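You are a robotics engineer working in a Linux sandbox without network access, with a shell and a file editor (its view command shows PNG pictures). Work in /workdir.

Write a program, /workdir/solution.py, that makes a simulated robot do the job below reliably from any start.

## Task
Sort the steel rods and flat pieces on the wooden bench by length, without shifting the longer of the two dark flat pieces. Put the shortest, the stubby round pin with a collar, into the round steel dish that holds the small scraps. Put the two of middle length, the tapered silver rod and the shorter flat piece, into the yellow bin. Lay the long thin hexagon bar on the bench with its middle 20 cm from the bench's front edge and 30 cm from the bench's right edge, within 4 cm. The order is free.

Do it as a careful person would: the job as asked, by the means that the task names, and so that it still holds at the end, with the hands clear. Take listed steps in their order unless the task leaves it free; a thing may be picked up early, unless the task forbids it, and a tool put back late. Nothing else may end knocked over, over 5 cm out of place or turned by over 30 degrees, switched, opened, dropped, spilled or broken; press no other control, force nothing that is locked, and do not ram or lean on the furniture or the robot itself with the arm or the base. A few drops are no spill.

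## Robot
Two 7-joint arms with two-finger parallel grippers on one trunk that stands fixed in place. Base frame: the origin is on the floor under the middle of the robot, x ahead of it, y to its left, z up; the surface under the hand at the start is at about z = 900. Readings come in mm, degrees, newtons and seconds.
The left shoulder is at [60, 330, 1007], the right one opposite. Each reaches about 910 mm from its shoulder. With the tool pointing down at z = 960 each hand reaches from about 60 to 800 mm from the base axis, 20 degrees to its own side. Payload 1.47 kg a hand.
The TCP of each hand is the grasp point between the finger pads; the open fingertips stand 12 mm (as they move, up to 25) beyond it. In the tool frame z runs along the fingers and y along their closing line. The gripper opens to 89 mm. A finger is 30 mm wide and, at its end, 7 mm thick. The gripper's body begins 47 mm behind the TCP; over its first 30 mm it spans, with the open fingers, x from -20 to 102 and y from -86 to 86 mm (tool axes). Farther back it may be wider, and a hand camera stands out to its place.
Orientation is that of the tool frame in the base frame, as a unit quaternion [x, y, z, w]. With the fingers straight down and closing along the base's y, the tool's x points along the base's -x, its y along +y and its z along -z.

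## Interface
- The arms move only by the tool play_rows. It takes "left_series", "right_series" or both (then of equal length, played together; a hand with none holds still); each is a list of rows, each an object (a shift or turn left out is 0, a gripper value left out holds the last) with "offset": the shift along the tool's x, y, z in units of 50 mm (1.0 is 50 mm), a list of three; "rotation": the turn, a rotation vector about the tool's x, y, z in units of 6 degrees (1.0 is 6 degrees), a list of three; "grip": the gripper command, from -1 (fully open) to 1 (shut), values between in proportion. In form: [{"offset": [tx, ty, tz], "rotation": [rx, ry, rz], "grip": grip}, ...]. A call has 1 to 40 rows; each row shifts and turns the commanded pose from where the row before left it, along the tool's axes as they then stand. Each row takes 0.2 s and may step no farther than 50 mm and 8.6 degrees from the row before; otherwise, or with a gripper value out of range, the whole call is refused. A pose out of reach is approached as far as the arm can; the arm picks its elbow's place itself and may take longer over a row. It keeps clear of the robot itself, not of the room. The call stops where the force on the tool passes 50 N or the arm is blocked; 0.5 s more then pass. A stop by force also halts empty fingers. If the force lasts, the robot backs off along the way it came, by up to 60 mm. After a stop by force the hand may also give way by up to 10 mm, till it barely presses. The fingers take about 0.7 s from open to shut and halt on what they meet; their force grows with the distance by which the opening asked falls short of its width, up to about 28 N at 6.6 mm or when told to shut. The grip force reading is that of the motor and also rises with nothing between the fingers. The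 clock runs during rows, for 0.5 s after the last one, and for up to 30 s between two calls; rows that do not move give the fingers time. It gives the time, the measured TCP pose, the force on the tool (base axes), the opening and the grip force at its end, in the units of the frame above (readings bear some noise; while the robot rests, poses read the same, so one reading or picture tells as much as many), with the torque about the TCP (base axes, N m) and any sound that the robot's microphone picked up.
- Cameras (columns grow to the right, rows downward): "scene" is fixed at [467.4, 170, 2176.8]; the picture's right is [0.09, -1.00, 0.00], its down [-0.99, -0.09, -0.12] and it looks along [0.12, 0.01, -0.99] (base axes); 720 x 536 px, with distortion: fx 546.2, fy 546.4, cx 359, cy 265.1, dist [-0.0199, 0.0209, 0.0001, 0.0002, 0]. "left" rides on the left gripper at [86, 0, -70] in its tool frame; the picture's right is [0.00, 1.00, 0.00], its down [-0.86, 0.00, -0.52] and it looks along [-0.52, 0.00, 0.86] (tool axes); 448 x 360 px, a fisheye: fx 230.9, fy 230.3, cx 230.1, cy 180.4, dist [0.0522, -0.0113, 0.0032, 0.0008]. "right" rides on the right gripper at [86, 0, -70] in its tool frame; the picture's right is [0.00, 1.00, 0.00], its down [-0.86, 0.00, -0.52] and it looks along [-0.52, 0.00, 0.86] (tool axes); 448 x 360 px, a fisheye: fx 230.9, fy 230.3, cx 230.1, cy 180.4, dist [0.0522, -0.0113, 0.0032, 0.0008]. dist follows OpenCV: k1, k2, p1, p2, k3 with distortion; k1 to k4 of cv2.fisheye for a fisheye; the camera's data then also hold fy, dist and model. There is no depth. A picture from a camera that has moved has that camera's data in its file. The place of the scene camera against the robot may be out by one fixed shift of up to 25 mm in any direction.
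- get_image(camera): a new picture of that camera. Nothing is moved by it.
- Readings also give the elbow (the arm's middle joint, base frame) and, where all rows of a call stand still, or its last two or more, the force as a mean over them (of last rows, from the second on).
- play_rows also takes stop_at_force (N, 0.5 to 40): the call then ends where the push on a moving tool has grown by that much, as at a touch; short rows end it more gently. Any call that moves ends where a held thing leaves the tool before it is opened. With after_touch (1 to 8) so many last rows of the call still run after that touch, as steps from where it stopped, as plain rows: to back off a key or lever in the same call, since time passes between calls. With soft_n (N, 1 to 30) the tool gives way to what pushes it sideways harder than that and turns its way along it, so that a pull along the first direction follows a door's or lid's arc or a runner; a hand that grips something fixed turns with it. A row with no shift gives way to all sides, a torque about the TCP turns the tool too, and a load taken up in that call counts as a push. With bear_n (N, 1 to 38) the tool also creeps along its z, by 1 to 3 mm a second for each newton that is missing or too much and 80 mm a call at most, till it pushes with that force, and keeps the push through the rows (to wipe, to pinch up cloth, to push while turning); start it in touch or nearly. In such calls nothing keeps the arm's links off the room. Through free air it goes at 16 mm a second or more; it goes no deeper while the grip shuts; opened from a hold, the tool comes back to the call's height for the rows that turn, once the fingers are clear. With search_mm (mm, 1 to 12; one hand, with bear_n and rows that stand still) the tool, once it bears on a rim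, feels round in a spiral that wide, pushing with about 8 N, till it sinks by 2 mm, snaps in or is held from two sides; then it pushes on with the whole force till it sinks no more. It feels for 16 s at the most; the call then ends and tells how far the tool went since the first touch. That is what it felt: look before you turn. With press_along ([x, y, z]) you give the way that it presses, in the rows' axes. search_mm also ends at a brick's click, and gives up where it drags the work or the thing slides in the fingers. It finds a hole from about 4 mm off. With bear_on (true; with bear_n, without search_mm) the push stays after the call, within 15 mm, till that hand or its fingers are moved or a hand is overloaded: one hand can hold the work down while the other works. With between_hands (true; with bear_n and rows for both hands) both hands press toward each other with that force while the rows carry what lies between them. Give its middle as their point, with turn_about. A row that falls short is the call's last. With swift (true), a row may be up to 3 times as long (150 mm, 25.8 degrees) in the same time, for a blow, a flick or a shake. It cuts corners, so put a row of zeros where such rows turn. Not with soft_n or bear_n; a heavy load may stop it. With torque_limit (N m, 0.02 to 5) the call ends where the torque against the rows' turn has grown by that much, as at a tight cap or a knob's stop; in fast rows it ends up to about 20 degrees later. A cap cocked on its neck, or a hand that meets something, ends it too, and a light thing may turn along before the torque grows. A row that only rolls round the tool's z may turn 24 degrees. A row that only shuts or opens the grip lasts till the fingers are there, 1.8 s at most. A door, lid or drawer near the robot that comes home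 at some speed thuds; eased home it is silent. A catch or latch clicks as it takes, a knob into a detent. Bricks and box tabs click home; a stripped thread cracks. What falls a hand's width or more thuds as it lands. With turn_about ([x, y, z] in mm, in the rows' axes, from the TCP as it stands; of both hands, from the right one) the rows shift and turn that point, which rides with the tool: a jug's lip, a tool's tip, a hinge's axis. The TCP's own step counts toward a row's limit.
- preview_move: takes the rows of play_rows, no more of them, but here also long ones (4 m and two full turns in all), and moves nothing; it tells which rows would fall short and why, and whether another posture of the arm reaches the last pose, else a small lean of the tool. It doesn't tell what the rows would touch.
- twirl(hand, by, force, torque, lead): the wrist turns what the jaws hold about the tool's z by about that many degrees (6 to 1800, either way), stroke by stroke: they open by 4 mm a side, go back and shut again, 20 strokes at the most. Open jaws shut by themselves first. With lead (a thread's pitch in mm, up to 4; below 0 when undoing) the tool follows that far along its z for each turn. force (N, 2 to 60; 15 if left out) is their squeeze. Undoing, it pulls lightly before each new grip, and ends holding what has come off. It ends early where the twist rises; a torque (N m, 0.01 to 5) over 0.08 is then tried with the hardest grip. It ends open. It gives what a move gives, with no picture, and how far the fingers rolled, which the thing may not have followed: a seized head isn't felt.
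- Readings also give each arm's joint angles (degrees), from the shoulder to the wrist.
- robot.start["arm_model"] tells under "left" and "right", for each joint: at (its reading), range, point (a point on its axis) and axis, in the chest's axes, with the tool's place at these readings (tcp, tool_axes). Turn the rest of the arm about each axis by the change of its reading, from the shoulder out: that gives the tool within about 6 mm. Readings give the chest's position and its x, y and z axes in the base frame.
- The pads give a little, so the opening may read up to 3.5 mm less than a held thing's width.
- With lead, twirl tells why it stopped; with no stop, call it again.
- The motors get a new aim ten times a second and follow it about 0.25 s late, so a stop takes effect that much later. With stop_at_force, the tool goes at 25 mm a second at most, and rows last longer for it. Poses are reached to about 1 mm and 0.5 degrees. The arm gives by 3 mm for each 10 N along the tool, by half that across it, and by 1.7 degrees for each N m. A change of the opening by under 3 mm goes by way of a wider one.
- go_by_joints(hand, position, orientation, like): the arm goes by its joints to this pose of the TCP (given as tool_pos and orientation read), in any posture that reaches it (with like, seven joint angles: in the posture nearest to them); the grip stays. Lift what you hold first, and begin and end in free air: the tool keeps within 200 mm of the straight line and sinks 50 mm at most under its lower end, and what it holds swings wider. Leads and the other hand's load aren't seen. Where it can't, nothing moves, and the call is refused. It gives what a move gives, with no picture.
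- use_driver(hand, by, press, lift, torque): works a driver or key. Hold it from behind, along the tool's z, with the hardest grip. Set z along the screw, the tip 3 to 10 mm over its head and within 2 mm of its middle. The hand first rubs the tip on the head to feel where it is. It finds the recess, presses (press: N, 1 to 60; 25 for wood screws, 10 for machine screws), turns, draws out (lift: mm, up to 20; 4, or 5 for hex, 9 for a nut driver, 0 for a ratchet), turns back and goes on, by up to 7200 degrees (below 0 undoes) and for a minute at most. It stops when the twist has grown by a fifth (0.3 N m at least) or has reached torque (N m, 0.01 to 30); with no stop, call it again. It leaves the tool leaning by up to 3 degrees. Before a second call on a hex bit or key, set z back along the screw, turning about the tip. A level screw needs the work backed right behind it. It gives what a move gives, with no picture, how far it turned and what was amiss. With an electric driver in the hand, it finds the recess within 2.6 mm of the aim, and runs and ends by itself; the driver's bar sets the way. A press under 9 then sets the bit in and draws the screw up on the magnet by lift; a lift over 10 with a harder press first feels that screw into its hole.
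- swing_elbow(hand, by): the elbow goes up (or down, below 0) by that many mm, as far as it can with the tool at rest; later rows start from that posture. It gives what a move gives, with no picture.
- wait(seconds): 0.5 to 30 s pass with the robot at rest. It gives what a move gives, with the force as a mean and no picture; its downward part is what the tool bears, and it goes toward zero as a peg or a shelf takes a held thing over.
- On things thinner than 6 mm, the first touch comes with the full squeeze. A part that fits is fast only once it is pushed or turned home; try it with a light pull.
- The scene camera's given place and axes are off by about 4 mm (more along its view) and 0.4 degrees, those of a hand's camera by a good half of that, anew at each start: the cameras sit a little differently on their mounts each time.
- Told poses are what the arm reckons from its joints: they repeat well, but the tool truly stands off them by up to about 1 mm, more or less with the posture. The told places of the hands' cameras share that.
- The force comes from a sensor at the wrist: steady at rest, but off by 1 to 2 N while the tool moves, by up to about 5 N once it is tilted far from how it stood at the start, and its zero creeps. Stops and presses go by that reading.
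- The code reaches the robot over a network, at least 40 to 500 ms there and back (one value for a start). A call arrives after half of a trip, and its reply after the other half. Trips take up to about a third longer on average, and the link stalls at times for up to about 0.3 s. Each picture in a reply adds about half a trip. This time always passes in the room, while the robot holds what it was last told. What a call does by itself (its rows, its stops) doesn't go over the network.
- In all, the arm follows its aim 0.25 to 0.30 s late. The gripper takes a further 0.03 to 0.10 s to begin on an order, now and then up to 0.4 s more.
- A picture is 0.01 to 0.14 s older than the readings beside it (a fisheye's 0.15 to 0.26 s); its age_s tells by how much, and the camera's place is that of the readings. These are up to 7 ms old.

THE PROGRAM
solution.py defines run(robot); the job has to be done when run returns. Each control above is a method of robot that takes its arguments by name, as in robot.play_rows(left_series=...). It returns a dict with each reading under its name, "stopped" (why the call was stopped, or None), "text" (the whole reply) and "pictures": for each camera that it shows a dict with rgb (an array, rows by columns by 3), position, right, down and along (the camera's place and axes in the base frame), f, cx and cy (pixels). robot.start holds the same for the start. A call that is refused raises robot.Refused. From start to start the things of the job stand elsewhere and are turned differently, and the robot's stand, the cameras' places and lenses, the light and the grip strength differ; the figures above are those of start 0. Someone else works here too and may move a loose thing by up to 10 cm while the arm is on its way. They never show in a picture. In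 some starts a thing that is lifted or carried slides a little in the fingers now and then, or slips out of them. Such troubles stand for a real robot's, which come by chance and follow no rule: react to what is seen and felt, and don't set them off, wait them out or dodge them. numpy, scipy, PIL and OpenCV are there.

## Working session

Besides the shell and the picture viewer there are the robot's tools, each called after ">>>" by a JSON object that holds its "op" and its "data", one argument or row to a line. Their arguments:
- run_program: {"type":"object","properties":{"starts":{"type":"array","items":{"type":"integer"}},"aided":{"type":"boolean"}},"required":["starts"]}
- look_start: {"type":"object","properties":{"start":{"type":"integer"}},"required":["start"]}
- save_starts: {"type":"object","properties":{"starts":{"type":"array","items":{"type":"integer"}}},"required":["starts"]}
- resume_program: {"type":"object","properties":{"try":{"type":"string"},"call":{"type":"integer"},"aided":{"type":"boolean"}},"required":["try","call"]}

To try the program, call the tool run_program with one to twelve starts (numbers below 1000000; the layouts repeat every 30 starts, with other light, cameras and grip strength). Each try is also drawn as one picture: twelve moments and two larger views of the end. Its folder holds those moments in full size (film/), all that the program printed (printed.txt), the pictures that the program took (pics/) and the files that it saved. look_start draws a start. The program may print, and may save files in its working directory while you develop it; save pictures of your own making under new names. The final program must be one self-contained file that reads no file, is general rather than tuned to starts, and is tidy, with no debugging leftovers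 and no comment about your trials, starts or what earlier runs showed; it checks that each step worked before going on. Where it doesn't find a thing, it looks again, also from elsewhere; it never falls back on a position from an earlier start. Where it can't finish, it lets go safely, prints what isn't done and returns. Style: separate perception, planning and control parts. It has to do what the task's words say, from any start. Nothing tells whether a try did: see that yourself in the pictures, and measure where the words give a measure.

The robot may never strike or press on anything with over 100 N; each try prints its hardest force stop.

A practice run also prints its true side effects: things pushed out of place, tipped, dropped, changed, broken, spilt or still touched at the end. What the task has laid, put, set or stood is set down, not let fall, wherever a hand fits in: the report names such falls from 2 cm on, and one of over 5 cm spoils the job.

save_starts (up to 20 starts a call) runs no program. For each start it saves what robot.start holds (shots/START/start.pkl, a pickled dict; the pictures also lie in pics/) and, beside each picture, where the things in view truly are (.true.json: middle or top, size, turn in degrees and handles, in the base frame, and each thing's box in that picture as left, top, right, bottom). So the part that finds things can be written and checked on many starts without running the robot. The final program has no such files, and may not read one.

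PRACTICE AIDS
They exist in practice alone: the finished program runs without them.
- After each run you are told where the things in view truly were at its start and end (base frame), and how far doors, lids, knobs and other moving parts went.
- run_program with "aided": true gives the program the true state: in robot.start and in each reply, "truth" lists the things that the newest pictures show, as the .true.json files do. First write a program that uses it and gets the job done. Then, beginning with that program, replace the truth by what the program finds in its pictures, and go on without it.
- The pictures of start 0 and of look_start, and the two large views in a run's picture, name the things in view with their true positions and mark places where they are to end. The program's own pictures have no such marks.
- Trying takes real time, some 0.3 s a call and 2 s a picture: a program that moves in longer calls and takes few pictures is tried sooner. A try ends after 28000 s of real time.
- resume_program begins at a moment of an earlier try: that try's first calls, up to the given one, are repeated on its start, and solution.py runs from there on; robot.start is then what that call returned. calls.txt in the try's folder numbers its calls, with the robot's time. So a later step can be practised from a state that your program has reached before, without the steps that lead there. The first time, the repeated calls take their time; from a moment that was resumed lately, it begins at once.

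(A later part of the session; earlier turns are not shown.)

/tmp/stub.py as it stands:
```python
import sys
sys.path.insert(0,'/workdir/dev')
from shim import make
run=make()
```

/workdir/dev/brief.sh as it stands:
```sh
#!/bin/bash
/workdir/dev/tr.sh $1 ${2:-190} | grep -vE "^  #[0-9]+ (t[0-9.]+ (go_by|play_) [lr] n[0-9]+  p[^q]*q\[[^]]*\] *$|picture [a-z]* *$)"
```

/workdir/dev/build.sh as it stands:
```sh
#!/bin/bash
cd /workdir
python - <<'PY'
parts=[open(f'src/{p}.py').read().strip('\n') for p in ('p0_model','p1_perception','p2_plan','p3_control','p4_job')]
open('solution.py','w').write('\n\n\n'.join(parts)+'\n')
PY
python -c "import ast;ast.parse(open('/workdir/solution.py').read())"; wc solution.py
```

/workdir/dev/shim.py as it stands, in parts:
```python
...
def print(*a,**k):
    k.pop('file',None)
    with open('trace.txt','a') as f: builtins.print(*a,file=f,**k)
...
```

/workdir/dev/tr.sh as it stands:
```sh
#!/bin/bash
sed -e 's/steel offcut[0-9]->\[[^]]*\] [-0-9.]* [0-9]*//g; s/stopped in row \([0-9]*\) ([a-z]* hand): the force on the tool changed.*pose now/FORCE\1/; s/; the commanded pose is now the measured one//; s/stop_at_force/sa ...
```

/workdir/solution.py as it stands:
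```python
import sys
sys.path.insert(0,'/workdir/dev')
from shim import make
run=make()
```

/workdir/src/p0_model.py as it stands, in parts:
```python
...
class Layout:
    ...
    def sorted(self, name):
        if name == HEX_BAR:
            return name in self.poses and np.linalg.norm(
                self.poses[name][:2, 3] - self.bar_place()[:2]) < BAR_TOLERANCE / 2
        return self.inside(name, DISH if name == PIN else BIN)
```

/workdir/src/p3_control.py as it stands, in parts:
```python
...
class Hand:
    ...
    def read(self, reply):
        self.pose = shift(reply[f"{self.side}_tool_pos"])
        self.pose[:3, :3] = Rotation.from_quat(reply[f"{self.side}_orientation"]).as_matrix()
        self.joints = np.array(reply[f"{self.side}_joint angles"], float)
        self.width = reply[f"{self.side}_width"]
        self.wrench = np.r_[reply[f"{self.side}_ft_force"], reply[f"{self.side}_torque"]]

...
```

View /workdir/runs/025_start57/film.png

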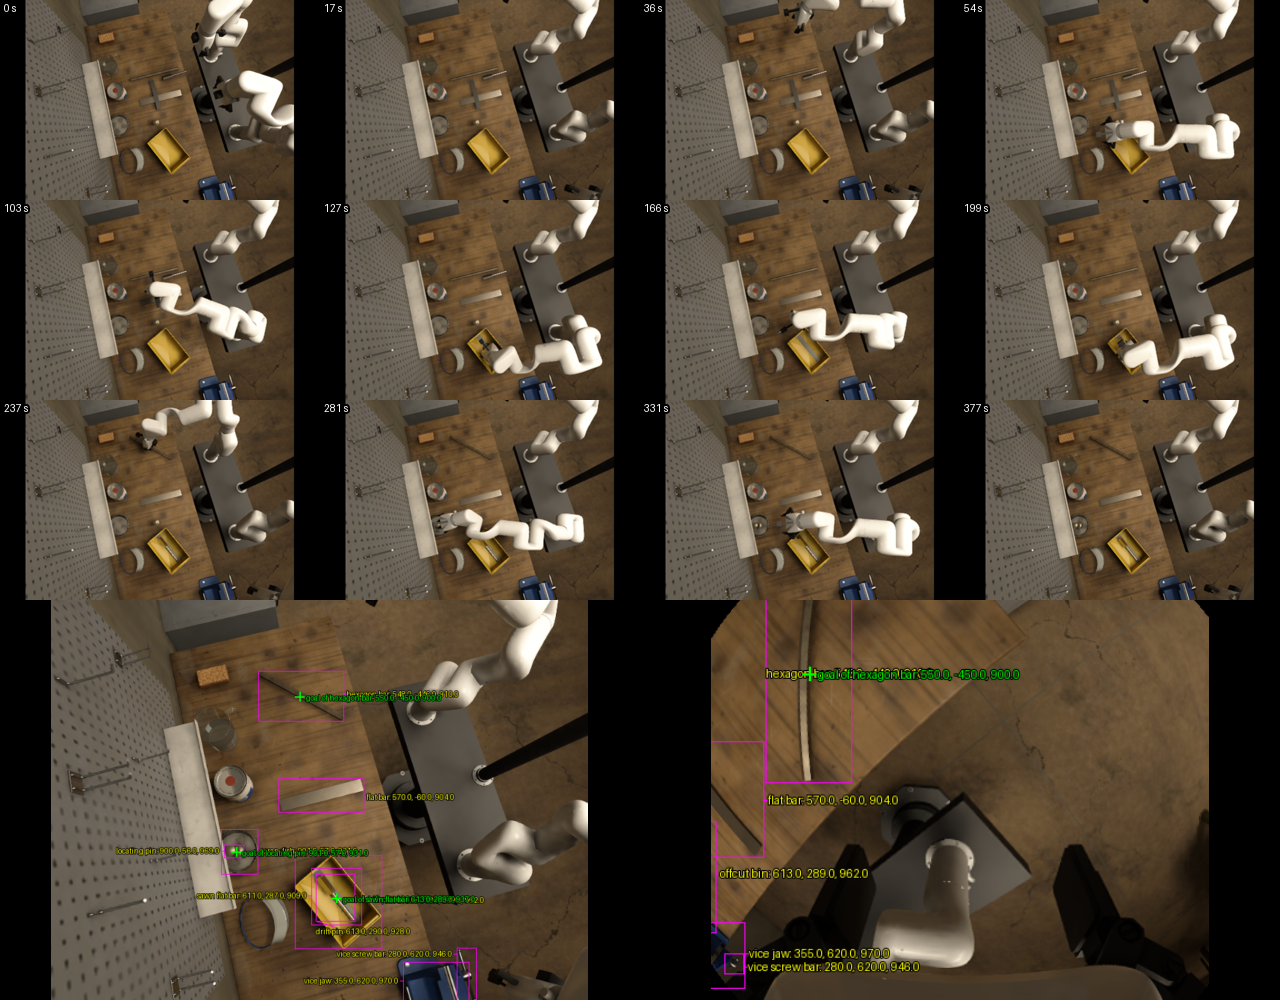

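```bash
cd /workdir; dev/brief.sh 025_start83 170 | tail -120
```

```text
        tapered [505. -89. 914.] 178/0 s0.58 err[ 1.1 -0.4  0. ]
        collare [934. 197. 970.] 180/0 s0.52 err[-0.1  1.2  1.4]
PLAN hexagon bar right final 0.0 tilt 0
    [10] confirm 0.3s True hexagon [ 621. -140.  910.] -0/0 s0.54 err[ 0.6  0.3 -0.5]
  #104 t219.8 play_ r n14 {'saf': 4.0} p[620.4, -139.5, 926.3] w48.0 F[0.1, -0.3, -0.4] q[19 25  0 90  0 64 19] 
    [11] confirm 0.2s True hexagon [ 621. -140.  909.] -0/0 s0.49 err[ 0.6 -0.3 -0.6]
  #107 t223.5 play_ r n6  p[620.2, -140.3, 965.7] w21.6 F[0.1, -0.2, -10.8] q[19 24  0 86  0 71 19]  hexagon bar->[619, -140, 948] 180.0 0
    [12] in_hand 0.2s [ 0.   0.  16.9] was [ 0.   0.  16.9] hexagon [ 620. -140.  949.] 0/0 s0.61 err[ 0.2 -0.3 -0.2]
    weight 10.30 lever [2.9 3.9] expected [0. 0.]
  #109 t226.0 play_ r n6  p[618.7, -244.4, 969.6] w22.0 F[0.1, 0.7, -11] q[  9  18   0  93   0  69 -13]  hexagon bar->[618, -245, 952] -158.0 0
  #110 t228.4 play_ r n6  p[597.3, -344.5, 970.9] w22.0 F[0.2, -0.2, -10.6] q[  0  13  -2 100   0  67 -46]  hexagon bar->[597, -345, 951] -135.0 1
    [13] in_hand 0.2s [ 0.   0.  16.9] was [ 0.   0.  16.9] hexagon [ 597. -345.  954.] 45/0 s0.82 err[0.3 0.5 3. ]
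  #112 t231.2 play_ r n7 {'saf': 4.0} p[597.6, -344.3, 938.3] w22.0 F[0.2, -0.3, -11.2] q[  0  14  -2 104   0  62 -47]  hexagon bar->[597, -345, 918] -135.0 1
  #113 t233.6 play_ r n23 {'saf': 2.5} p[597.3, -345, 929.5] w22.0 F[-0.2, 0.4, -8.4] q[  0  15  -2 105   1  61 -47] FORCE9 l hexagon bar->[597, -346, 910] -135.0 0
  #114 t234.8 wait r n0  p[597.5, -345.1, 929.6] w22.0 F[0, 0, -9.2] q[  0  15  -2 105   1  61 -47] 
    touch 3.2
  #117 t237.9 wait r n0  p[597.1, -344.7, 929.6] w22.0 F[-0.2, 0.2, -0.8] q[  0  15  -2 105   1  61 -47] 
    [14] confirm 0.2s True hexagon [ 597. -344.  910.] 44/0 s0.92 err[ 0.2  1.4 -0.4]
PLAN tapered rod left final 1.7 tilt 0
    [15] confirm 0.2s True tapered [502. -90. 914.] -180/0 s0.55 err[-2.3 -1.2 -0.1]
  #130 t264.1 play_ l n14 {'saf': 4.0} p[543.7, -89.9, 927.1] w58.0 F[-0.1, -0.3, 0] q[  39   36    3   73   -2   71 -138] 
    [16] confirm 0.2s True tapered [500. -88. 914.] 179/0 s0.58 err[-4.2  0.8 -0. ]
  #133 t268.6 play_ l n6  p[543.8, -90.1, 967.3] w32.0 F[-0.1, -0.1, -5.9] q[  39   36    3   67   -2   77 -138]  drift pin->[504, -90, 954] -179.0 0
    [17] in_hand 0.2s [42.  -0.  13.5] was [42.  -0.  13.5] tapered [502. -90. 954.] -180/0 s0.44 err[-2.2 -0.4 -0.1]
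    weight 5.70 lever [-10.5   3.5] expected [-0. -0.]
  #135 t272.6 play_ l n11  p[580.5, 8.6, 1002.9] w31.6 F[-0.5, -0.4, -5.4] q[  35   28   -4   73    2   79 -105]  drift pin->[552, -19, 989] -136.0 0
  #136 t275.7 play_ l n12  p[595.8, 116.1, 1037.9] w31.6 F[0, -0.3, -5.4] q[ 34  21 -16  79   6  81 -70]  drift pin->[596, 77, 1024] -88.0 0
  #138 t280.2 play_ l n12  p[586.5, 219.8, 1067.9] w31.6 F[0.1, -0.5, -5.7] q[ 20  12  -9  85   2  83 -31]  drift pin->[616, 194, 1054] -41.0 0
  #139 t283.3 play_ l n12  p[557.1, 314.4, 1092] w31.6 F[0.2, -0.2, -5.3] q[ 16   4 -15  92   1  84   7]  drift pin->[595, 319, 1078] 7.0 0
  #141 t287.8 play_ l n12  p[509.6, 394.3, 1109.8] w31.6 F[0, -0.1, -5.5] q[-4 -4 -4 98  0 86 46]  drift pin->[532, 425, 1096] 54.0 0
  #142 t289.4 play_ l n4  p[558.9, 401.6, 1075.8] w31.6 F[0, -0.2, -4.8] q[-4  5 -4 93  0 82 45]  drift pin->[582, 433, 1062] 54.0 0
    [18] in_hand 0.2s [42.  -0.  13.5] was [42.  -0.  13.5] tapered [ 584.  435. 1062.] 54/0 s0.53 err[1.7 2.5 0.3]
    [19] in_place 0.0s True yellow  [584. 434. 963.] -126/0 s0.74 err[3.8 3.7 0.9]
  #145 t296.5 play_ l n25 {'saf': 4.0} p[559.5, 402, 954.9] w31.6 F[-0.2, -0.2, -5.4] q[ -4   7  -4 110   1  63  45]  drift pin->[582, 433, 941] 54.0 0
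  #146 t301.0 play_ l n30 {'saf': 2.5} p[559.7, 401.7, 931.5] w31.6 F[-0.2, -0.3, -5] q[ -4   9  -4 112   1  59  45] FORCE19 l drift pin->[583, 433, 918] 54.0 0
  #147 t302.2 wait l n0  p[559.9, 401.7, 931.7] w31.6 F[-0.2, -0.3, -5.2] q[ -4   9  -4 112   1  59  45] 
    touch -0.7
  #149 t304.3 wait l n0  p[559.6, 401.8, 931.4] w31.6 F[-0.7, -0.7, -0.5] q[ -4   8  -4 113   1  59  45] 
    [20] confirm 0.2s True tapered [584. 433. 918.] 53/0 s0.72 err[1.2 0.1 0. ]
PLAN shorter flat piece right RELAY 1.0 tilt 22
    [21] confirm 0.1s True shorter [705. -11. 911.] 82/3 s0.80 err[ 0.4 -1.2 -0.3]
  #161 t327.8 play_ r n14 {'saf': 4.0} p[702.6, -31.9, 929.4] w56.4 F[0.8, 0.2, -0.2] q[ 19  43   1  65  21  63 109] 
    [22] confirm 0.2s True shorter [705. -10. 911.] 83/3 s0.77 err[0.  0.1 0.2]
  #164 t331.5 play_ r n6  p[702.6, -32.4, 969.4] w30.0 F[0.4, 0.2, -5.1] q[ 19  43   1  60  20  68 111]  sawn flat bar->[706, -11, 951] -97.0 3
    [23] in_hand 0.1s [-12.3   0.   25.7] was [-12.3   0.   25.7] shorter [705. -12. 950.] 82/3 s0.82 err[-0.6 -0.6 -0.9]
    weight 4.90 lever [-8.2 49. ] expected [ 2.8 20.8]
  #166 t335.9 play_ r n5  p[637.1, -81.8, 984.4] w30.0 F[0.6, -0.4, -5.5] q[ 18  24   0  87  21  62 106]  sawn flat bar->[640, -61, 966] -98.0 2
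  #167 t337.9 play_ r n6  p[534.2, -139.8, 969.5] w30.0 F[0.1, -0.8, -5.4] q[ 17   3  -1 116  21  55 102]  sawn flat bar->[537, -119, 950] -97.0 1
    [24] in_hand 0.1s [-12.3   0.   25.7] was [-12.3   0.   25.7] shorter [ 537. -120.  949.] 82/0 s0.82 err[-0.2 -1.1 -1. ]
  #169 t342.3 play_ r n7 {'saf': 4.0} p[534.8, -139.5, 936.9] w30.0 F[0.4, -0.2, -5.4] q[ 17   5  -1 119  22  51 100]  sawn flat bar->[538, -119, 917] -97.0 1
  #170 t344.6 play_ r n23 {'saf': 2.5} p[535.2, -140.2, 928.2] w30.0 F[0.3, -0.1, -3.5] q[ 17   6  -1 120  22  49 100] FORCE8 l sawn flat bar->[538, -120, 909] -97.0 1
  #171 t345.7 wait r n0  p[535.2, -140.2, 928.2] w30.0 F[0.1, -0.1, -3.2] q[ 17   6  -1 120  22  49 100] 
    touch 2.7
  #173 t347.8 wait r n0  p[535.2, -140.2, 928.1] w30.0 F[0.4, 0, -0.6] q[ 17   6  -1 120  22  49 100] 
  #174 t349.8 play_ r n1  p[535.3, -140.2, 928.2] w33.6 F[0.3, -0.2, -0.2] q[ 17   6  -1 120  23  49 100]  sawn flat bar->[539, -120, 905] -97.0 0
    [25] confirm 0.2s True shorter [ 539. -122.  905.] 82/0 s0.89 err[ 0.1 -1.9  0.2]
PLAN shorter flat piece left final 4.17 tilt 0
    [26] confirm 0.2s True shorter [ 540. -119.  905.] 83/0 s0.88 err[0.5 0.7 0.3]
  #187 t376.7 play_ l n14 {'saf': 4.0} p[541.2, -106.5, 926.4] w56.0 F[-0.2, -0.2, 0.1] q[ 43  39  -1  69   0  72 125] 
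    [27] confirm 0.3s True shorter [ 539. -119.  905.] 83/0 s0.86 err[0.2 0.6 0.5]
  #190 t380.9 play_ l n6  p[541.4, -106.6, 966.5] w0.0 F[-0.4, -0.4, 0] q[ 43  38  -1  63   0  79 125] stopped in row 6 (left hand): the held thing left the tool
  #191 t382.1 wait l n0  p[541.4, -106.6, 966.3] w0.0 F[-0.3, -0.3, -0.1] q[ 43  38  -1  63   0  79 125] 
Looking again: the shorter flat piece has slipped from the fingers.
    [28] survey 25.7s 11 views; MISSING []
        yellow  [583. 432. 963.] -126/0 s0.70 err[2.1 3.  0.8]
        longer  [620.  39. 904.] -0/0 s0.71 err[-0.2 -0.6  0. ]
        scrap d [934. 194. 921.] -0/0 s0.59 err[ 0.7 -1.7  0. ]
        hexagon [ 596. -345.  910.] 45/0 s0.52 err[-0.6 -0.  -0.5]
        shorter [ 539. -119.  905.] 83/0 s0.90 err[ 1.  -0.4  0. ]
        tapered [582. 432. 918.] 55/0 s0.54 err[-0.9 -0.7  0. ]
        collare [933. 196. 970.] 180/0 s0.56 err[-0.7 -0.2  1.4]
PLAN shorter flat piece left final 4.14 tilt 0
    [29] confirm 0.2s True shorter [ 538. -118.  905.] 84/0 s0.89 err[0.4 0.8 0.1]
  #236 t480.1 play_ l n14 {'saf': 4.0} p[539.9, -105.3, 926.6] w55.6 F[-0.5, -0.1, -0.1] q[ 42  38   0  70   0  72 126] 
    [30] confirm 0.2s True shorter [ 538. -118.  905.] 84/0 s0.86 err[0.  0.8 0.3]
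  #239 t483.8 play_ l n6  p[539.7, -105.1, 966.6] w30.0 F[-0.3, -0.4, -5.7] q[ 42  38   0  64   0  78 126]  sawn flat bar->[538, -119, 945] -96.0 0
    [31] in_hand 0.1s [-13.   -0.   21.1] was [-13.   -0.   21.1] shorter [ 538. -118.  946.] 84/0 s0.93 err[0.3 1.  1.5]
    weight 5.50 lever [ 10.9 -16.4] expected [ -1.4 -12.9]
  #241 t487.1 play_ l n9  p[584.2, -13, 1003.2] w30.0 F[-0.8, -0.5, -5.7] q[30 35  4 62  0 86 83]  sawn flat bar->[573, -24, 980] -130.0 3
  #242 t489.7 play_ l n9  p[608.3, 82.1, 1039.5] w30.0 F[-0.1, -0.6, -5.2] q[17 33  9 60  0 93 40]  sawn flat bar->[592, 77, 1017] -164.0 6
  #243 t492.2 play_ l n9  p[613.7, 176.3, 1076] w30.0 F[-0.6, -0.6, -5.8] q[  5  31  13  56   1 100  -2]  sawn flat bar->[596, 178, 1054] 161.0 10
  #245 t495.9 play_ l n9  p[599.9, 265.1, 1111.3] w30.0 F[-0.5, -0.3, -5.7] q[ -2  28   8  54   6 108 -48]  sawn flat bar->[587, 273, 1088] 126.0 14
  #246 t498.6 play_ l n10  p[571.1, 345.2, 1147.6] w30.0 F[-0.5, -0.1, -4.9] q[-15  26  12  52   7 115 -91]  sawn flat bar->[565, 353, 1122] 92.0 17
  #247 t501.4 play_ l n10  p[527.8, 414.6, 1182.3] w30.0 F[-0.2, 0, -5.6] q[ -27   24   16   50    8  122 -134]  sawn flat bar->[530, 418, 1155] 54.0 21
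  #249 t504.5 play_ l n5  p[577.1, 423.3, 1112.8] w30.0 F[-0.1, 0, -4.9] q[ -25   29   14   53    7  113 -135]  sawn flat bar->[579, 427, 1085] 54.0 21
    [32] in_hand 0.1s [-13.   -0.   21.1] was [-13.   -0.   21.1] shorter [ 580.  427. 1089.] -126/20 s0.79 err[1.1 0.5 3.6]
    [33] in_place 0.0s True yellow  [581. 431. 963.] -126/0 s0.80 err[0.1 2.1 0.8]
  #252 t512.6 play_ l n30 {'saf': 4.0} p[574.6, 422.8, 971.5] w30.0 F[-0.5, 0, -5] q[ -23   10   14  104   -3   66 -135]  sawn flat bar->[582, 433, 947] 54.0 1
  #253 t515.1 play_ l n23 {'saf': 2.5} p[574.4, 422.6, 960.5] w30.0 F[-0.6, -0.2, -4.7] q[ -23   11   13  105   -3   65 -134] FORCE9 li sawn flat bar->[582, 433, 936] 54.
  #254 t516.3 wait l n0  p[574.7, 422.6, 960.7] w30.0 F[-0.4, -0.1, -5.3] q[ -23   11   13  105   -3   64 -134] 
    touch 1.9
  #256 t518.7 wait l n0  p[574.8, 422.7, 960.5] w30.0 F[0, 0.2, -1.2] q[ -23   11   13  105   -3   64 -134] 
  #258 t520.9 wait l n0  p[574.8, 422.7, 960.4] w30.0 F[-0.8, 0, 2.5] q[ -23   11   13  105   -3   64 -135] 
    [34] confirm 0.2s True shorter [581. 435. 939.] -125/0 s0.72 err[-2.5  1.1  5.3]
    [35] survey 24.2s 8 views; MISSING ['tapered rod']
        yellow  [583. 432. 963.] -126/0 s0.67 err[2.  3.  0.8]
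        longer  [620.  41. 904.] 0/0 s0.64 err[0.1 0.9 0. ]
        scrap d [934. 197. 921.] -0/0 s0.59 err[1.2 0.6 0. ]
        hexagon [ 596. -345.  910.] 45/0 s0.64 err[-0.9  0.5 -0.5]
        shorter [581. 430. 936.] -127/2 s0.71 err[-2.1 -4.1  2.4]
        collare [933. 197. 970.] 180/0 s0.51 err[-0.7  1.5  1.4]
    [36] survey 23.2s 11 views; MISSING ['tapered rod']
        yellow  [582. 432. 963.] -126/0 s0.70 err[1.6 3.  0.4]
        longer  [621.  40. 904.] 0/0 s0.66 err[ 1.3 -0.4  0. ]
        scrap d [935. 197. 921.] -0/0 s0.57 err[1.8 0.7 0. ]
        hexagon [ 595. -346.  910.] 45/0 s0.64 err[-1.6 -1.1 -0.5]
        shorter [580. 430. 932.] -126/5 s0.72 err[-2.7 -4.2 -1.9]
        collare [934. 198. 970.] 180/0 s0.56 err[-0.4  1.7  1.4]
    [37] survey 20.8s 11 views; MISSING []
        yellow  [582. 432. 963.] -126/0 s0.72 err[1.5 3.  0.8]
        longer  [621.  40. 904.] -0/0 s0.69 err[0.5 0.1 0. ]
        scrap d [935. 196. 921.] -0/0 s0.55 err[ 1.5 -0.1  0. ]
        hexagon [ 596. -345.  910.] 44/0 s0.68 err[-1.1  0.2 -0.5]
        shorter [582. 433. 932.] -126/8 s0.72 err[-0.8 -1.3 -1.9]
        tapered [589. 444. 918.] -127/0 s0.48 err[ 6.3 11.4  1. ]
        collare [934. 197. 970.] 180/0 s0.56 err[0.1 1.1 1.4]
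Done: the collared pin is at its goal.
Done: the shorter flat piece is at its goal.
Done: the tapered rod is at its goal.
Done: the hexagon bar is at its goal.
```

```bash
cd /workdir; dev/build.sh; cp solution.py /tmp/solution_v3.py; rm -rf dev/src_v3; cp -r src dev/src_v3; awk 'length>120{print FILENAME": "FNR": "length}' solution.py; python - <<'E'
import ast,re
src=open('solution.py').read(); t=ast.parse(src)
names=set()
for n in ast.walk(t):
    if isinstance(n,(ast.FunctionDef,ast.ClassDef)): names.add(n.name)
    if isinstance(n,ast.Assign):
        for tg in n.targets:
            for x in ast.walk(tg):
                if isinstance(x,ast.Name): names.add(x.id)
                if isinstance(x,ast.Attribute): names.add(x.attr)
    if isinstance(n,(ast.Import,ast.ImportFrom)):
        for a in n.names: names.add(a.asname or a.name)
for n in sorted(names):
    if len(re.findall(r'\b'+re.escape(n)+r'\b',src))<2: print('unused',n)
E
python -m pyflakes solution.py 2>&1 | head; grep -nE "truth|open\(|pickle|start [0-9]|trial|debug" solution.py
```

```text
 1695 10598 87418 solution.py
unused run
python3.13: No module named pyflakes
1129:    def in_the_open(self, load, path, cost):
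1148:            return self.in_the_open(load, path, cost)
1163:            tried.append((cost + (50 if onward is None else onward.cost), pose, self.in_the_open(load, path, cost)))
```

>>> {"op": "run_program", "data": {
  "starts": [60,61,62,63,64,65,66,67,68,69,70,71]
}}

```text
start 60: the program ran to its end; ended at 387 s after 226 calls; force stops 0; side effects: none; picture: runs/026_start60/film.png
truly, at the start (base frame, mm): locating pin middle [565.0, 280.0, 955.0], turned 102.0 degrees; scrap dish middle [866.0, 313.0, 921.0], turned -173.0 degrees; drift pin middle [320.0, 375.0, 914.0], turned 87.0 degrees; offcut bin middle [561.0, 608.0, 962.0], turned 148.0 degrees; sawn flat bar middle [553.0, 109.0, 912.0], turned -90.0 degrees; hexagon bar middle [501.0, -133.0, 910.0], turned -158.0 degrees; fitting bench top top [625.0, 80.0, 900.0], turned -90.0 degrees; flat bar middle [520.0, 140.0, 904.0], turned -180.0 degrees
truly, at the end (base frame, mm): locating pin middle [864.0, 313.0, 969.0], turned 133.0 degrees; scrap dish middle [866.0, 313.0, 921.0], turned -173.0 degrees; drift pin middle [563.0, 608.0, 928.0], turned 57.0 degrees; offcut bin middle [561.0, 608.0, 962.0], turned 147.0 degrees; sawn flat bar middle [562.0, 607.0, 909.0], turned 58.0 degrees; hexagon bar middle [497.0, -251.0, 910.0], turned -136.0 degrees; fitting bench top top [625.0, 80.0, 900.0], turned -90.0 degrees; flat bar middle [520.0, 140.0, 904.0], turned -180.0 degrees; vice jaw middle [305.0, 820.0, 970.0], slid to -0.0 (shut 0.0, open 80.0); vice screw bar middle [230.0, 820.0, 946.0], turned to -0.0 degrees (shut 0.0, open 200.0)
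truly, parts that move: vice jaw slides from 0 (shut) to 80 (open) mm: -0 at the start, -0 to -0 on the way, -0 at the end; vice screw bar turns from 0 (shut) to 200 (open) degrees: -0 at the start, -0 to -0 on the way, -0 at the end
Looking again: the hexagon bar has slipped from the fingers.
Done: the collared pin is at its goal.
Done: the shorter flat piece is at its goal.
Done: the tapered rod is at its goal.
Done: the hexagon bar is at its goal.

start 61: the program ran to its end; ended at 384 s after 211 calls; force stops 0; side effects: none; picture: runs/026_start61/film.png
truly, at the start (base frame, mm): locating pin middle [384.0, 316.0, 955.0], turned -65.0 degrees; scrap dish middle [731.0, 265.0, 921.0], turned -93.0 degrees; drift pin middle [599.0, 321.0, 914.0], turned 100.0 degrees; offcut bin middle [402.0, 509.0, 962.0], turned -123.0 degrees; sawn flat bar middle [503.0, 109.0, 912.0], turned -90.0 degrees; hexagon bar middle [470.0, -40.0, 910.0], turned 180.0 degrees; fitting bench top top [575.0, 80.0, 900.0], turned -90.0 degrees; flat bar middle [470.0, 140.0, 904.0], turned 180.0 degrees
truly, at the end (base frame, mm): locating pin middle [731.0, 266.0, 969.0], turned -115.0 degrees; scrap dish middle [731.0, 265.0, 921.0], turned -93.0 degrees; drift pin middle [406.0, 510.0, 928.0], turned -33.0 degrees; offcut bin middle [405.0, 508.0, 962.0], turned -123.0 degrees; sawn flat bar middle [406.0, 508.0, 909.0], turned 147.0 degrees; hexagon bar middle [450.0, -249.0, 910.0], turned 135.0 degrees; fitting bench top top [575.0, 80.0, 900.0], turned -90.0 degrees; flat bar middle [470.0, 140.0, 904.0], turned 180.0 degrees; vice jaw middle [255.0, 820.0, 970.0], slid to -0.0 (shut 0.0, open 80.0); vice screw bar middle [180.0, 820.0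, 946.0], turned to -0.0 degrees (shut 0.0, open 200.0)
truly, parts that move: vice jaw slides from 0 (shut) to 80 (open) mm: -0 at the start, -0 to -0 on the way, -0 at the end; vice screw bar turns from 0 (shut) to 200 (open) degrees: -0 at the start, -0 to -0 on the way, -0 at the end
Looking again: the shorter flat piece was not met as planned.
Done: the collared pin is at its goal.
Done: the shorter flat piece is at its goal.
Done: the tapered rod is at its goal.
Done: the hexagon bar is at its goal.

start 62: the program ran to its end; ended at 292 s after 161 calls; force stops 0; side effects: none; picture: runs/026_start62/film.png
truly, at the start (base frame, mm): locating pin middle [727.0, 138.0, 955.0], turned 7.0 degrees; scrap dish middle [910.0, 146.0, 921.0], turned 163.0 degrees; drift pin middle [550.0, 70.0, 914.0], turned -90.0 degrees; offcut bin middle [569.0, 362.0, 962.0], turned 2.0 degrees; sawn flat bar middle [653.0, 9.0, 912.0], turned -90.0 degrees; hexagon bar middle [620.0, -140.0, 910.0], turned 180.0 degrees; fitting bench top top [725.0, -20.0, 900.0], turned -90.0 degrees; flat bar middle [620.0, 40.0, 904.0], turned 180.0 degrees
truly, at the end (base frame, mm): locating pin middle [911.0, 145.0, 969.0], turned 23.0 degrees; scrap dish middle [910.0, 146.0, 921.0], turned 163.0 degrees; drift pin middle [569.0, 360.0, 928.0], turned -87.0 degrees; offcut bin middle [568.0, 365.0, 962.0], turned 3.0 degrees; sawn flat bar middle [567.0, 366.0, 909.0], turned -87.0 degrees; hexagon bar middle [596.0, -351.0, 910.0], turned -135.0 degrees; fitting bench top top [725.0, -20.0, 900.0], turned -90.0 degrees; flat bar middle [620.0, 40.0, 904.0], turned 180.0 degrees; vice screw bar middle [330.0, 720.0, 946.0], turned to -0.0 degrees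 (shut 0.0, open 200.0); vice jaw middle [405.0, 720.0, 970.0], slid to -0.0 (shut 0.0, open 80.0)
truly, parts that move: vice screw bar turns from 0 (shut) to 200 (open) degrees: -0 at the start, -0 to -0 on the way, -0 at the end; vice jaw slides from 0 (shut) to 80 (open) mm: -0 at the start, -0 to -0 on the way, -0 at the end
Done: the collared pin is at its goal.
Done: the shorter flat piece is at its goal.
Done: the tapered rod is at its goal.
Done: the hexagon bar is at its goal.

start 63: the program ran to its end; ended at 953 s after 558 calls; force stops 0; side effects: none; picture: runs/026_start63/film.png
truly, at the start (base frame, mm): locating pin middle [549.0, 25.0, 955.0], turned -20.0 degrees; scrap dish middle [684.0, 210.0, 921.0], turned 81.0 degrees; drift pin middle [246.0, 254.0, 914.0], turned -71.0 degrees; offcut bin middle [343.0, 510.0, 962.0], turned 83.0 degrees; sawn flat bar middle [403.0, 59.0, 912.0], turned -90.0 degrees; hexagon bar middle [370.0, -90.0, 910.0], turned 180.0 degrees; fitting bench top top [475.0, 30.0, 900.0], turned -90.0 degrees; flat bar middle [370.0, 90.0, 904.0], turned 180.0 degrees; lid middle [650.0, -10.0, 1019.0], turned 180.0 degrees; tin of primer middle [650.0, -10.0, 958.0], turned 180.0 degrees; water jug middle [650.0, -210.0, 972.0], turned -150.0 degrees
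truly, at the end (base frame, mm): locating pin middle [679.0, 208.0, 969.0], turned -39.0 degrees; scrap dish middle [684.0, 210.0, 921.0], turned 81.0 degrees; drift pin middle [342.0, 474.0, 916.0], turned -12.0 degrees; offcut bin middle [341.0, 474.0, 962.0], turned 79.0 degrees; sawn flat bar middle [344.0, 474.0, 934.0], turned 169.0 degrees; hexagon bar middle [353.0, -303.0, 910.0], turned 135.0 degrees; fitting bench top top [475.0, 30.0, 900.0], turned -90.0 degrees; flat bar middle [370.0, 90.0, 904.0], turned 180.0 degrees; vice jaw middle [155.0, 770.0, 970.0], slid to -0.0 (shut 0.0, open 80.0); vice screw bar middle [80.0, 770.0, 946.0], turned to -0.0 degrees (shut 0.0, open 200.0)
truly, parts that move: vice jaw slides from 0 (shut) to 80 (open) mm: -0 at the start, -0 to -0 on the way, -0 at the end; vice screw bar turns from 0 (shut) to 200 (open) degrees: -0 at the start, -0 to -0 on the way, -0 at the end
Looking again: the shorter flat piece has slipped from the fingers.
Looking again: the shorter flat piece has slipped from the fingers.
Looking again: something is in the way of the shorter flat piece.
Done: the collared pin is at its goal.
Done: the shorter flat piece is at its goal.
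Not done: the tapered rod was not seen at its goal.
Done: the hexagon bar is at its goal.

start 64: the program ran to its end; ended at 474 s after 251 calls; force stops 0; side effects: none; picture: runs/026_start64/film.png
truly, at the start (base frame, mm): locating pin middle [565.0, 284.0, 955.0], turned 94.0 degrees; scrap dish middle [830.0, 121.0, 921.0], turned 87.0 degrees; drift pin middle [420.0, 183.0, 914.0], turned -115.0 degrees; offcut bin middle [561.0, 430.0, 962.0], turned 73.0 degrees; sawn flat bar middle [603.0, 9.0, 912.0], turned -90.0 degrees; hexagon bar middle [570.0, -140.0, 910.0], turned 180.0 degrees; fitting bench top top [675.0, -20.0, 900.0], turned -90.0 degrees; flat bar middle [570.0, 40.0, 904.0], turned 180.0 degrees
truly, at the end (base frame, mm): locating pin middle [828.0, 121.0, 938.0], turned 74.0 degrees; scrap dish middle [830.0, 121.0, 921.0], turned 87.0 degrees; drift pin middle [563.0, 431.0, 928.0], turned -17.0 degrees; offcut bin middle [561.0, 430.0, 962.0], turned 73.0 degrees; sawn flat bar middle [561.0, 431.0, 909.0], turned -17.0 degrees; hexagon bar middle [548.0, -343.0, 910.0], turned 135.0 degrees; fitting bench top top [675.0, -20.0, 900.0], turned -90.0 degrees; flat bar middle [570.0, 40.0, 904.0], turned 180.0 degrees; vice jaw middle [355.0, 720.0, 970.0], slid to -0.0 (shut 0.0, open 80.0); vice screw bar middle [280.0, 720.0, 946.0], turned to -0.0 degrees (shut 0.0, open 200.0)
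truly, parts that move: vice jaw slides from 0 (shut) to 80 (open) mm: -0 at the start, -0 to -0 on the way, -0 at the end; vice screw bar turns from 0 (shut) to 200 (open) degrees: -0 at the start, -0 to -0 on the way, -0 at the end
Looking again: the collared pin has slipped from the fingers.
Done: the collared pin is at its goal.
Done: the shorter flat piece is at its goal.
Done: the tapered rod is at its goal.
Done: the hexagon bar is at its goal.

start 65: the program ran to its end; ended at 357 s after 201 calls; force stops 0; side effects: none; picture: runs/026_start65/film.png
truly, at the start (base frame, mm): locating pin middle [574.0, 293.0, 955.0], turned 157.0 degrees; scrap dish middle [784.0, 180.0, 921.0], turned -112.0 degrees; drift pin middle [298.0, 237.0, 914.0], turned -58.0 degrees; offcut bin middle [448.0, 494.0, 962.0], turned -77.0 degrees; sawn flat bar middle [503.0, 59.0, 912.0], turned -90.0 degrees; hexagon bar middle [470.0, -90.0, 910.0], turned -180.0 degrees; fitting bench top top [575.0, 30.0, 900.0], turned -90.0 degrees; flat bar middle [470.0, 90.0, 904.0], turned -180.0 degrees
truly, at the end (base frame, mm): locating pin middle [783.0, 181.0, 969.0], turned 175.0 degrees; scrap dish middle [784.0, 180.0, 921.0], turned -112.0 degrees; drift pin middle [457.0, 495.0, 928.0], turned 13.0 degrees; offcut bin middle [451.0, 495.0, 962.0], turned -77.0 degrees; sawn flat bar middle [452.0, 496.0, 909.0], turned 13.0 degrees; hexagon bar middle [447.0, -299.0, 910.0], turned 135.0 degrees; fitting bench top top [575.0, 30.0, 900.0], turned -90.0 degrees; flat bar middle [470.0, 90.0, 904.0], turned -180.0 degrees; vice jaw middle [255.0, 770.0, 970.0], slid to -0.0 (shut 0.0, open 80.0); vice screw bar middle [180.0, 770.0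, 946.0], turned to -0.0 degrees (shut 0.0, open 200.0)
truly, parts that move: vice jaw slides from 0 (shut) to 80 (open) mm: -0 at the start, -0 to -0 on the way, -0 at the end; vice screw bar turns from 0 (shut) to 200 (open) degrees: -0 at the start, -0 to -0 on the way, -0 at the end
Looking again: the tapered rod was not met as planned.
Done: the collared pin is at its goal.
Done: the shorter flat piece is at its goal.
Done: the tapered rod is at its goal.
Done: the hexagon bar is at its goal.

start 66: the program ran to its end; ended at 358 s after 207 calls; force stops 0; side effects: none; picture: runs/026_start66/film.png
truly, at the start (base frame, mm): locating pin middle [451.0, 334.0, 955.0], turned 24.0 degrees; scrap dish middle [773.0, 232.0, 921.0], turned -122.0 degrees; drift pin middle [351.0, 296.0, 914.0], turned -84.0 degrees; offcut bin middle [408.0, 541.0, 962.0], turned 98.0 degrees; sawn flat bar middle [453.0, 109.0, 912.0], turned -90.0 degrees; hexagon bar middle [420.0, -40.0, 910.0], turned 180.0 degrees; fitting bench top top [525.0, 80.0, 900.0], turned -90.0 degrees; flat bar middle [420.0, 140.0, 904.0], turned 180.0 degrees; lid middle [700.0, 40.0, 1019.0], turned 180.0 degrees
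truly, at the end (base frame, mm): locating pin middle [772.0, 232.0, 969.0], turned 32.0 degrees; scrap dish middle [773.0, 232.0, 921.0], turned -122.0 degrees; drift pin middle [404.0, 540.0, 928.0], turned 8.0 degrees; offcut bin middle [405.0, 540.0, 962.0], turned 98.0 degrees; sawn flat bar middle [405.0, 540.0, 909.0], turned 9.0 degrees; hexagon bar middle [402.0, -249.0, 910.0], turned -135.0 degrees; fitting bench top top [525.0, 80.0, 900.0], turned -90.0 degrees; flat bar middle [420.0, 140.0, 904.0], turned 180.0 degrees; vice jaw middle [205.0, 820.0, 970.0], slid to -0.0 (shut 0.0, open 80.0)
truly, parts that move: vice jaw slides from 0 (shut) to 80 (open) mm: -0 at the start, -0 to -0 on the way, -0 at the end; vice screw bar turns from 0 (shut) to 200 (open) degrees: -0 at the start, -0 to -0 on the way, -0 at the end
Looking again: the collared pin is not where it was.
Done: the collared pin is at its goal.
Done: the shorter flat piece is at its goal.
Done: the tapered rod is at its goal.
Done: the hexagon bar is at its goal.

start 67: the program ran to its end; ended at 390 s after 216 calls; force stops 0; side effects: none; picture: runs/026_start67/film.png
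truly, at the start (base frame, mm): locating pin middle [686.0, 397.0, 955.0], turned -174.0 degrees; scrap dish middle [845.0, 222.0, 921.0], turned 85.0 degrees; drift pin middle [346.0, 310.0, 914.0], turned 114.0 degrees; offcut bin middle [552.0, 433.0, 962.0], turned 173.0 degrees; sawn flat bar middle [553.0, 59.0, 912.0], turned -90.0 degrees; hexagon bar middle [520.0, -90.0, 910.0], turned 180.0 degrees; fitting bench top top [625.0, 30.0, 900.0], turned -90.0 degrees; flat bar middle [520.0, 90.0, 904.0], turned 180.0 degrees
truly, at the end (base frame, mm): locating pin middle [843.0, 222.0, 969.0], turned -151.0 degrees; scrap dish middle [845.0, 222.0, 921.0], turned 85.0 degrees; drift pin middle [556.0, 439.0, 928.0], turned 83.0 degrees; offcut bin middle [553.0, 429.0, 962.0], turned 173.0 degrees; sawn flat bar middle [554.0, 428.0, 909.0], turned 83.0 degrees; hexagon bar middle [498.0, -300.0, 910.0], turned 135.0 degrees; fitting bench top top [625.0, 30.0, 900.0], turned -90.0 degrees; flat bar middle [520.0, 90.0, 904.0], turned 180.0 degrees; vice jaw middle [305.0, 770.0, 970.0], slid to -0.0 (shut 0.0, open 80.0); vice screw bar middle [230.0, 770.0, 946.0], turned to -0.0 degrees (shut 0.0, open 200.0)
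truly, parts that move: vice jaw slides from 0 (shut) to 80 (open) mm: -0 at the start, -0 to -0 on the way, -0 at the end; vice screw bar turns from 0 (shut) to 200 (open) degrees: -0 at the start, -0 to -0 on the way, -0 at the end
Done: the collared pin is at its goal.
Done: the shorter flat piece is at its goal.
Done: the tapered rod is at its goal.
Done: the hexagon bar is at its goal.

start 68: the program ran to its end; ended at 353 s after 172 calls; force stops 0; side effects: none; picture: runs/026_start68/film.png
truly, at the start (base frame, mm): locating pin middle [542.0, 262.0, 955.0], turned -180.0 degrees; scrap dish middle [729.0, 136.0, 921.0], turned 155.0 degrees; drift pin middle [299.0, 163.0, 914.0], turned -37.0 degrees; offcut bin middle [392.0, 482.0, 962.0], turned -3.0 degrees; sawn flat bar middle [453.0, -41.0, 912.0], turned -90.0 degrees; hexagon bar middle [420.0, -190.0, 910.0], turned -180.0 degrees; fitting bench top top [525.0, -70.0, 900.0], turned -90.0 degrees; flat bar middle [420.0, -10.0, 904.0], turned -180.0 degrees
truly, at the end (base frame, mm): locating pin middle [729.0, 136.0, 969.0], turned 144.0 degrees; scrap dish middle [729.0, 136.0, 921.0], turned 155.0 degrees; drift pin middle [392.0, 483.0, 928.0], turned 87.0 degrees; offcut bin middle [393.0, 485.0, 962.0], turned -3.0 degrees; sawn flat bar middle [395.0, 485.0, 909.0], turned -93.0 degrees; hexagon bar middle [402.0, -398.0, 910.0], turned -135.0 degrees; fitting bench top top [525.0, -70.0, 900.0], turned -90.0 degrees; flat bar middle [420.0, -10.0, 904.0], turned -180.0 degrees; vice jaw middle [205.0, 670.0, 970.0], slid to -0.0 (shut 0.0, open 80.0); vice screw bar middle [130.0, 670.0, 946.0], turned to -0.0 degrees (shut 0.0, open 200.0)
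truly, parts that move: vice jaw slides from 0 (shut) to 80 (open) mm: -0 at the start, -0 to -0 on the way, -0 at the end; vice screw bar turns from 0 (shut) to 200 (open) degrees: -0 at the start, -0 to -0 on the way, -0 at the end
Done: the collared pin is at its goal.
Done: the shorter flat piece is at its goal.
Done: the tapered rod is at its goal.
Done: the hexagon bar is at its goal.

start 69: the program ran to its end; ended at 409 s after 219 calls; force stops 0; side effects: none; picture: runs/026_start69/film.png
truly, at the start (base frame, mm): locating pin middle [760.0, 270.0, 955.0], turned 67.0 degrees; scrap dish middle [909.0, 163.0, 921.0], turned 153.0 degrees; drift pin middle [430.0, -21.0, 914.0], turned -176.0 degrees; offcut bin middle [525.0, 480.0, 962.0], turned 151.0 degrees; sawn flat bar middle [603.0, 59.0, 912.0], turned -90.0 degrees; hexagon bar middle [595.0, -206.0, 910.0], turned -48.0 degrees; fitting bench top top [675.0, 30.0, 900.0], turned -90.0 degrees; flat bar middle [570.0, 90.0, 904.0], turned 180.0 degrees; vice jaw middle [355.0, 770.0, 970.0], slid to -0.0 (shut 0.0, open 80.0); vice screw bar middle [280.0, 770.0, 946.0], turned to -0.0 degrees (shut 0.0, open 200.0)
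truly, at the end (base frame, mm): locating pin middle [909.0, 163.0, 969.0], turned 72.0 degrees; scrap dish middle [909.0, 163.0, 921.0], turned 153.0 degrees; drift pin middle [523.0, 477.0, 928.0], turned -119.0 degrees; offcut bin middle [523.0, 477.0, 962.0], turned 151.0 degrees; sawn flat bar middle [523.0, 477.0, 909.0], turned 61.0 degrees; hexagon bar middle [545.0, -301.0, 910.0], turned -47.0 degrees; fitting bench top top [675.0, 30.0, 900.0], turned -90.0 degrees; flat bar middle [570.0, 90.0, 904.0], turned 180.0 degrees; vice jaw middle [355.0, 770.0, 970.0], slid to -0.0 (shut 0.0, open 80.0); vice screw bar middle [280.0, 770.0, 946.0], turned to -0.0 degrees (shut 0.0, open 200.0)
truly, parts that move: vice jaw slides from 0 (shut) to 80 (open) mm: -0 at the start, -0 to -0 on the way, -0 at the end; vice screw bar turns from 0 (shut) to 200 (open) degrees: -0 at the start, -0 to -0 on the way, -0 at the end
Looking again: the tapered rod was not met as planned.
Done: the collared pin is at its goal.
Done: the shorter flat piece is at its goal.
Done: the tapered rod is at its goal.
Done: the hexagon bar is at its goal.

start 70: the program ran to its end; ended at 1102 s after 590 calls; force stops 0; side effects: none; picture: runs/026_start70/film.png
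truly, at the start (base frame, mm): locating pin middle [696.0, 79.0, 955.0], turned -128.0 degrees; scrap dish middle [836.0, 103.0, 921.0], turned 83.0 degrees; drift pin middle [327.0, 221.0, 914.0], turned 101.0 degrees; offcut bin middle [532.0, 271.0, 962.0], turned 154.0 degrees; sawn flat bar middle [552.0, -91.0, 912.0], turned -90.0 degrees; hexagon bar middle [520.0, -240.0, 910.0], turned 180.0 degrees; fitting bench top top [625.0, -120.0, 900.0], turned -90.0 degrees; flat bar middle [520.0, -60.0, 904.0], turned 180.0 degrees
truly, at the end (base frame, mm): locating pin middle [856.0, 99.0, 934.0], turned -104.0 degrees; scrap dish middle [856.0, 97.0, 921.0], turned 80.0 degrees; drift pin middle [534.0, 270.0, 928.0], turned 64.0 degrees; offcut bin middle [532.0, 271.0, 962.0], turned 154.0 degrees; sawn flat bar middle [534.0, 269.0, 909.0], turned 64.0 degrees; hexagon bar middle [499.0, -446.0, 910.0], turned -135.0 degrees; fitting bench top top [625.0, -120.0, 900.0], turned -90.0 degrees; flat bar middle [520.0, -60.0, 904.0], turned 180.0 degrees; vice jaw middle [305.0, 620.0, 970.0], slid to -0.0 (shut 0.0, open 80.0); vice screw bar middle [230.0, 620.0, 946.0], turned to -0.0 degrees (shut 0.0, open 200.0)
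truly, parts that move: vice jaw slides from 0 (shut) to 80 (open) mm: -0 at the start, -0 to -0 on the way, -0 at the end; vice screw bar turns from 0 (shut) to 200 (open) degrees: -0 at the start, -0 to -0 on the way, -0 at the end
Looking again: the collared pin has slipped from the fingers.
Looking again: something is in the way of the collared pin.
Looking again: the collared pin was not met as planned.
Looking again: something is in the way of the collared pin.
Looking again: the collared pin has slipped from the fingers.
Looking again: the collared pin is not seen as it was set down.
Looking again: the shorter flat piece has slipped from the fingers.
Done: the collared pin is at its goal.
Done: the shorter flat piece is at its goal.
Done: the tapered rod is at its goal.
Done: the hexagon bar is at its goal.

start 71: the program ran to its end; ended at 733 s after 395 calls; force stops 0; side effects: none; picture: runs/026_start71/film.png
truly, at the start (base frame, mm): locating pin middle [711.0, 348.0, 955.0], turned -38.0 degrees; scrap dish middle [899.0, 243.0, 921.0], turned -83.0 degrees; drift pin middle [367.0, 291.0, 914.0], turned 93.0 degrees; offcut bin middle [595.0, 581.0, 962.0], turned -169.0 degrees; sawn flat bar middle [603.0, 59.0, 912.0], turned -90.0 degrees; hexagon bar middle [570.0, -90.0, 910.0], turned -180.0 degrees; fitting bench top top [675.0, 30.0, 900.0], turned -90.0 degrees; flat bar middle [570.0, 90.0, 904.0], turned -180.0 degrees
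truly, at the end (base frame, mm): locating pin middle [804.0, 277.0, 942.0], turned -63.0 degrees; scrap dish middle [900.0, 243.0, 921.0], turned -83.0 degrees; drift pin middle [602.0, 587.0, 928.0], turned 101.0 degrees; offcut bin middle [599.0, 581.0, 962.0], turned -169.0 degrees; sawn flat bar middle [602.0, 581.0, 909.0], turned 102.0 degrees; hexagon bar middle [545.0, -299.0, 910.0], turned 135.0 degrees; fitting bench top top [675.0, 30.0, 900.0], turned -90.0 degrees; flat bar middle [570.0, 90.0, 904.0], turned -180.0 degrees; vice jaw middle [355.0, 770.0, 970.0], slid to -0.0 (shut 0.0, open 80.0); vice screw bar middle [280.0, 770.0, 946.0], turned to -0.0 degrees (shut 0.0, open 200.0)
truly, parts that move: vice jaw slides from 0 (shut) to 80 (open) mm: -0 at the start, -0 to -0 on the way, -0 at the end; vice screw bar turns from 0 (shut) to 200 (open) degrees: -0 at the start, -0 to -0 on the way, -0 at the end
Looking again: the collared pin has slipped from the fingers.
Looking again: the hexagon bar has slipped from the fingers.
Looking again: the collared pin has slipped from the fingers.
Not done: the collared pin was not seen at its goal.
Done: the shorter flat piece is at its goal.
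Done: the tapered rod is at its goal.
Done: the hexagon bar is at its goal.
```

View /workdir/runs/026_start71/film.png

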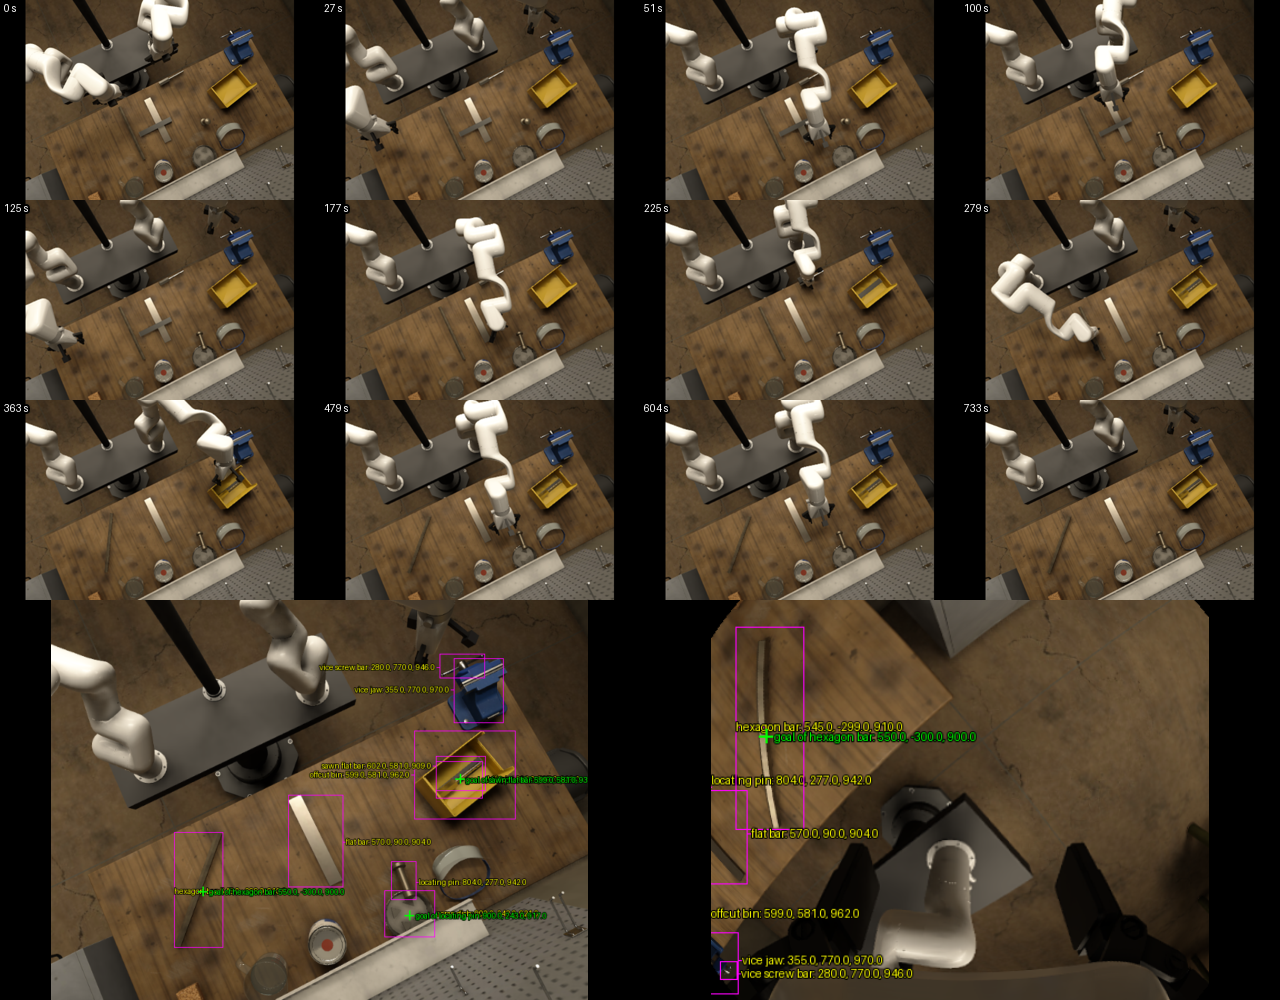

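```bash
cd /workdir; ls runs/026_start71 runs/026_start71/pics | head -30; ls runs/026_start71/pics | wc -l; sed -n 1,12p runs/026_start71/calls.txt | cut -c1-250; grep -n -iE "left the tool|stopp|thud" runs/026_start71/calls.txt | cut -c1-250 | head -40
```

```text
runs/026_start71:
calls.txt
film
film.png
pics
printed.txt
solution.py

runs/026_start71/pics:
000_left.json
000_left.png
000_right.json
000_right.png
000_scene.json
000_scene.png
007_left.json
007_left.png
011_left.json
011_left.png
017_right.json
017_right.png
020_right.json
020_right.png
024_right.json
024_right.png
028_right.json
028_right.png
030_right.json
030_right.png
032_right.json
236
1 3.5 s go_by_joints
2 7.0 s go_by_joints
3 8.5 s go_by_joints
4 10.1 s go_by_joints
5 11.5 s go_by_joints
6 11.6 s get_image
7 13.4 s go_by_joints
8 14.8 s go_by_joints
9 15.0 s get_image
10 16.5 s go_by_joints
11 18.0 s go_by_joints
12 19.5 s go_by_joints
```

```bash
cd /workdir; cp /tmp/stub.py solution.py
```

```text
(no output)
```

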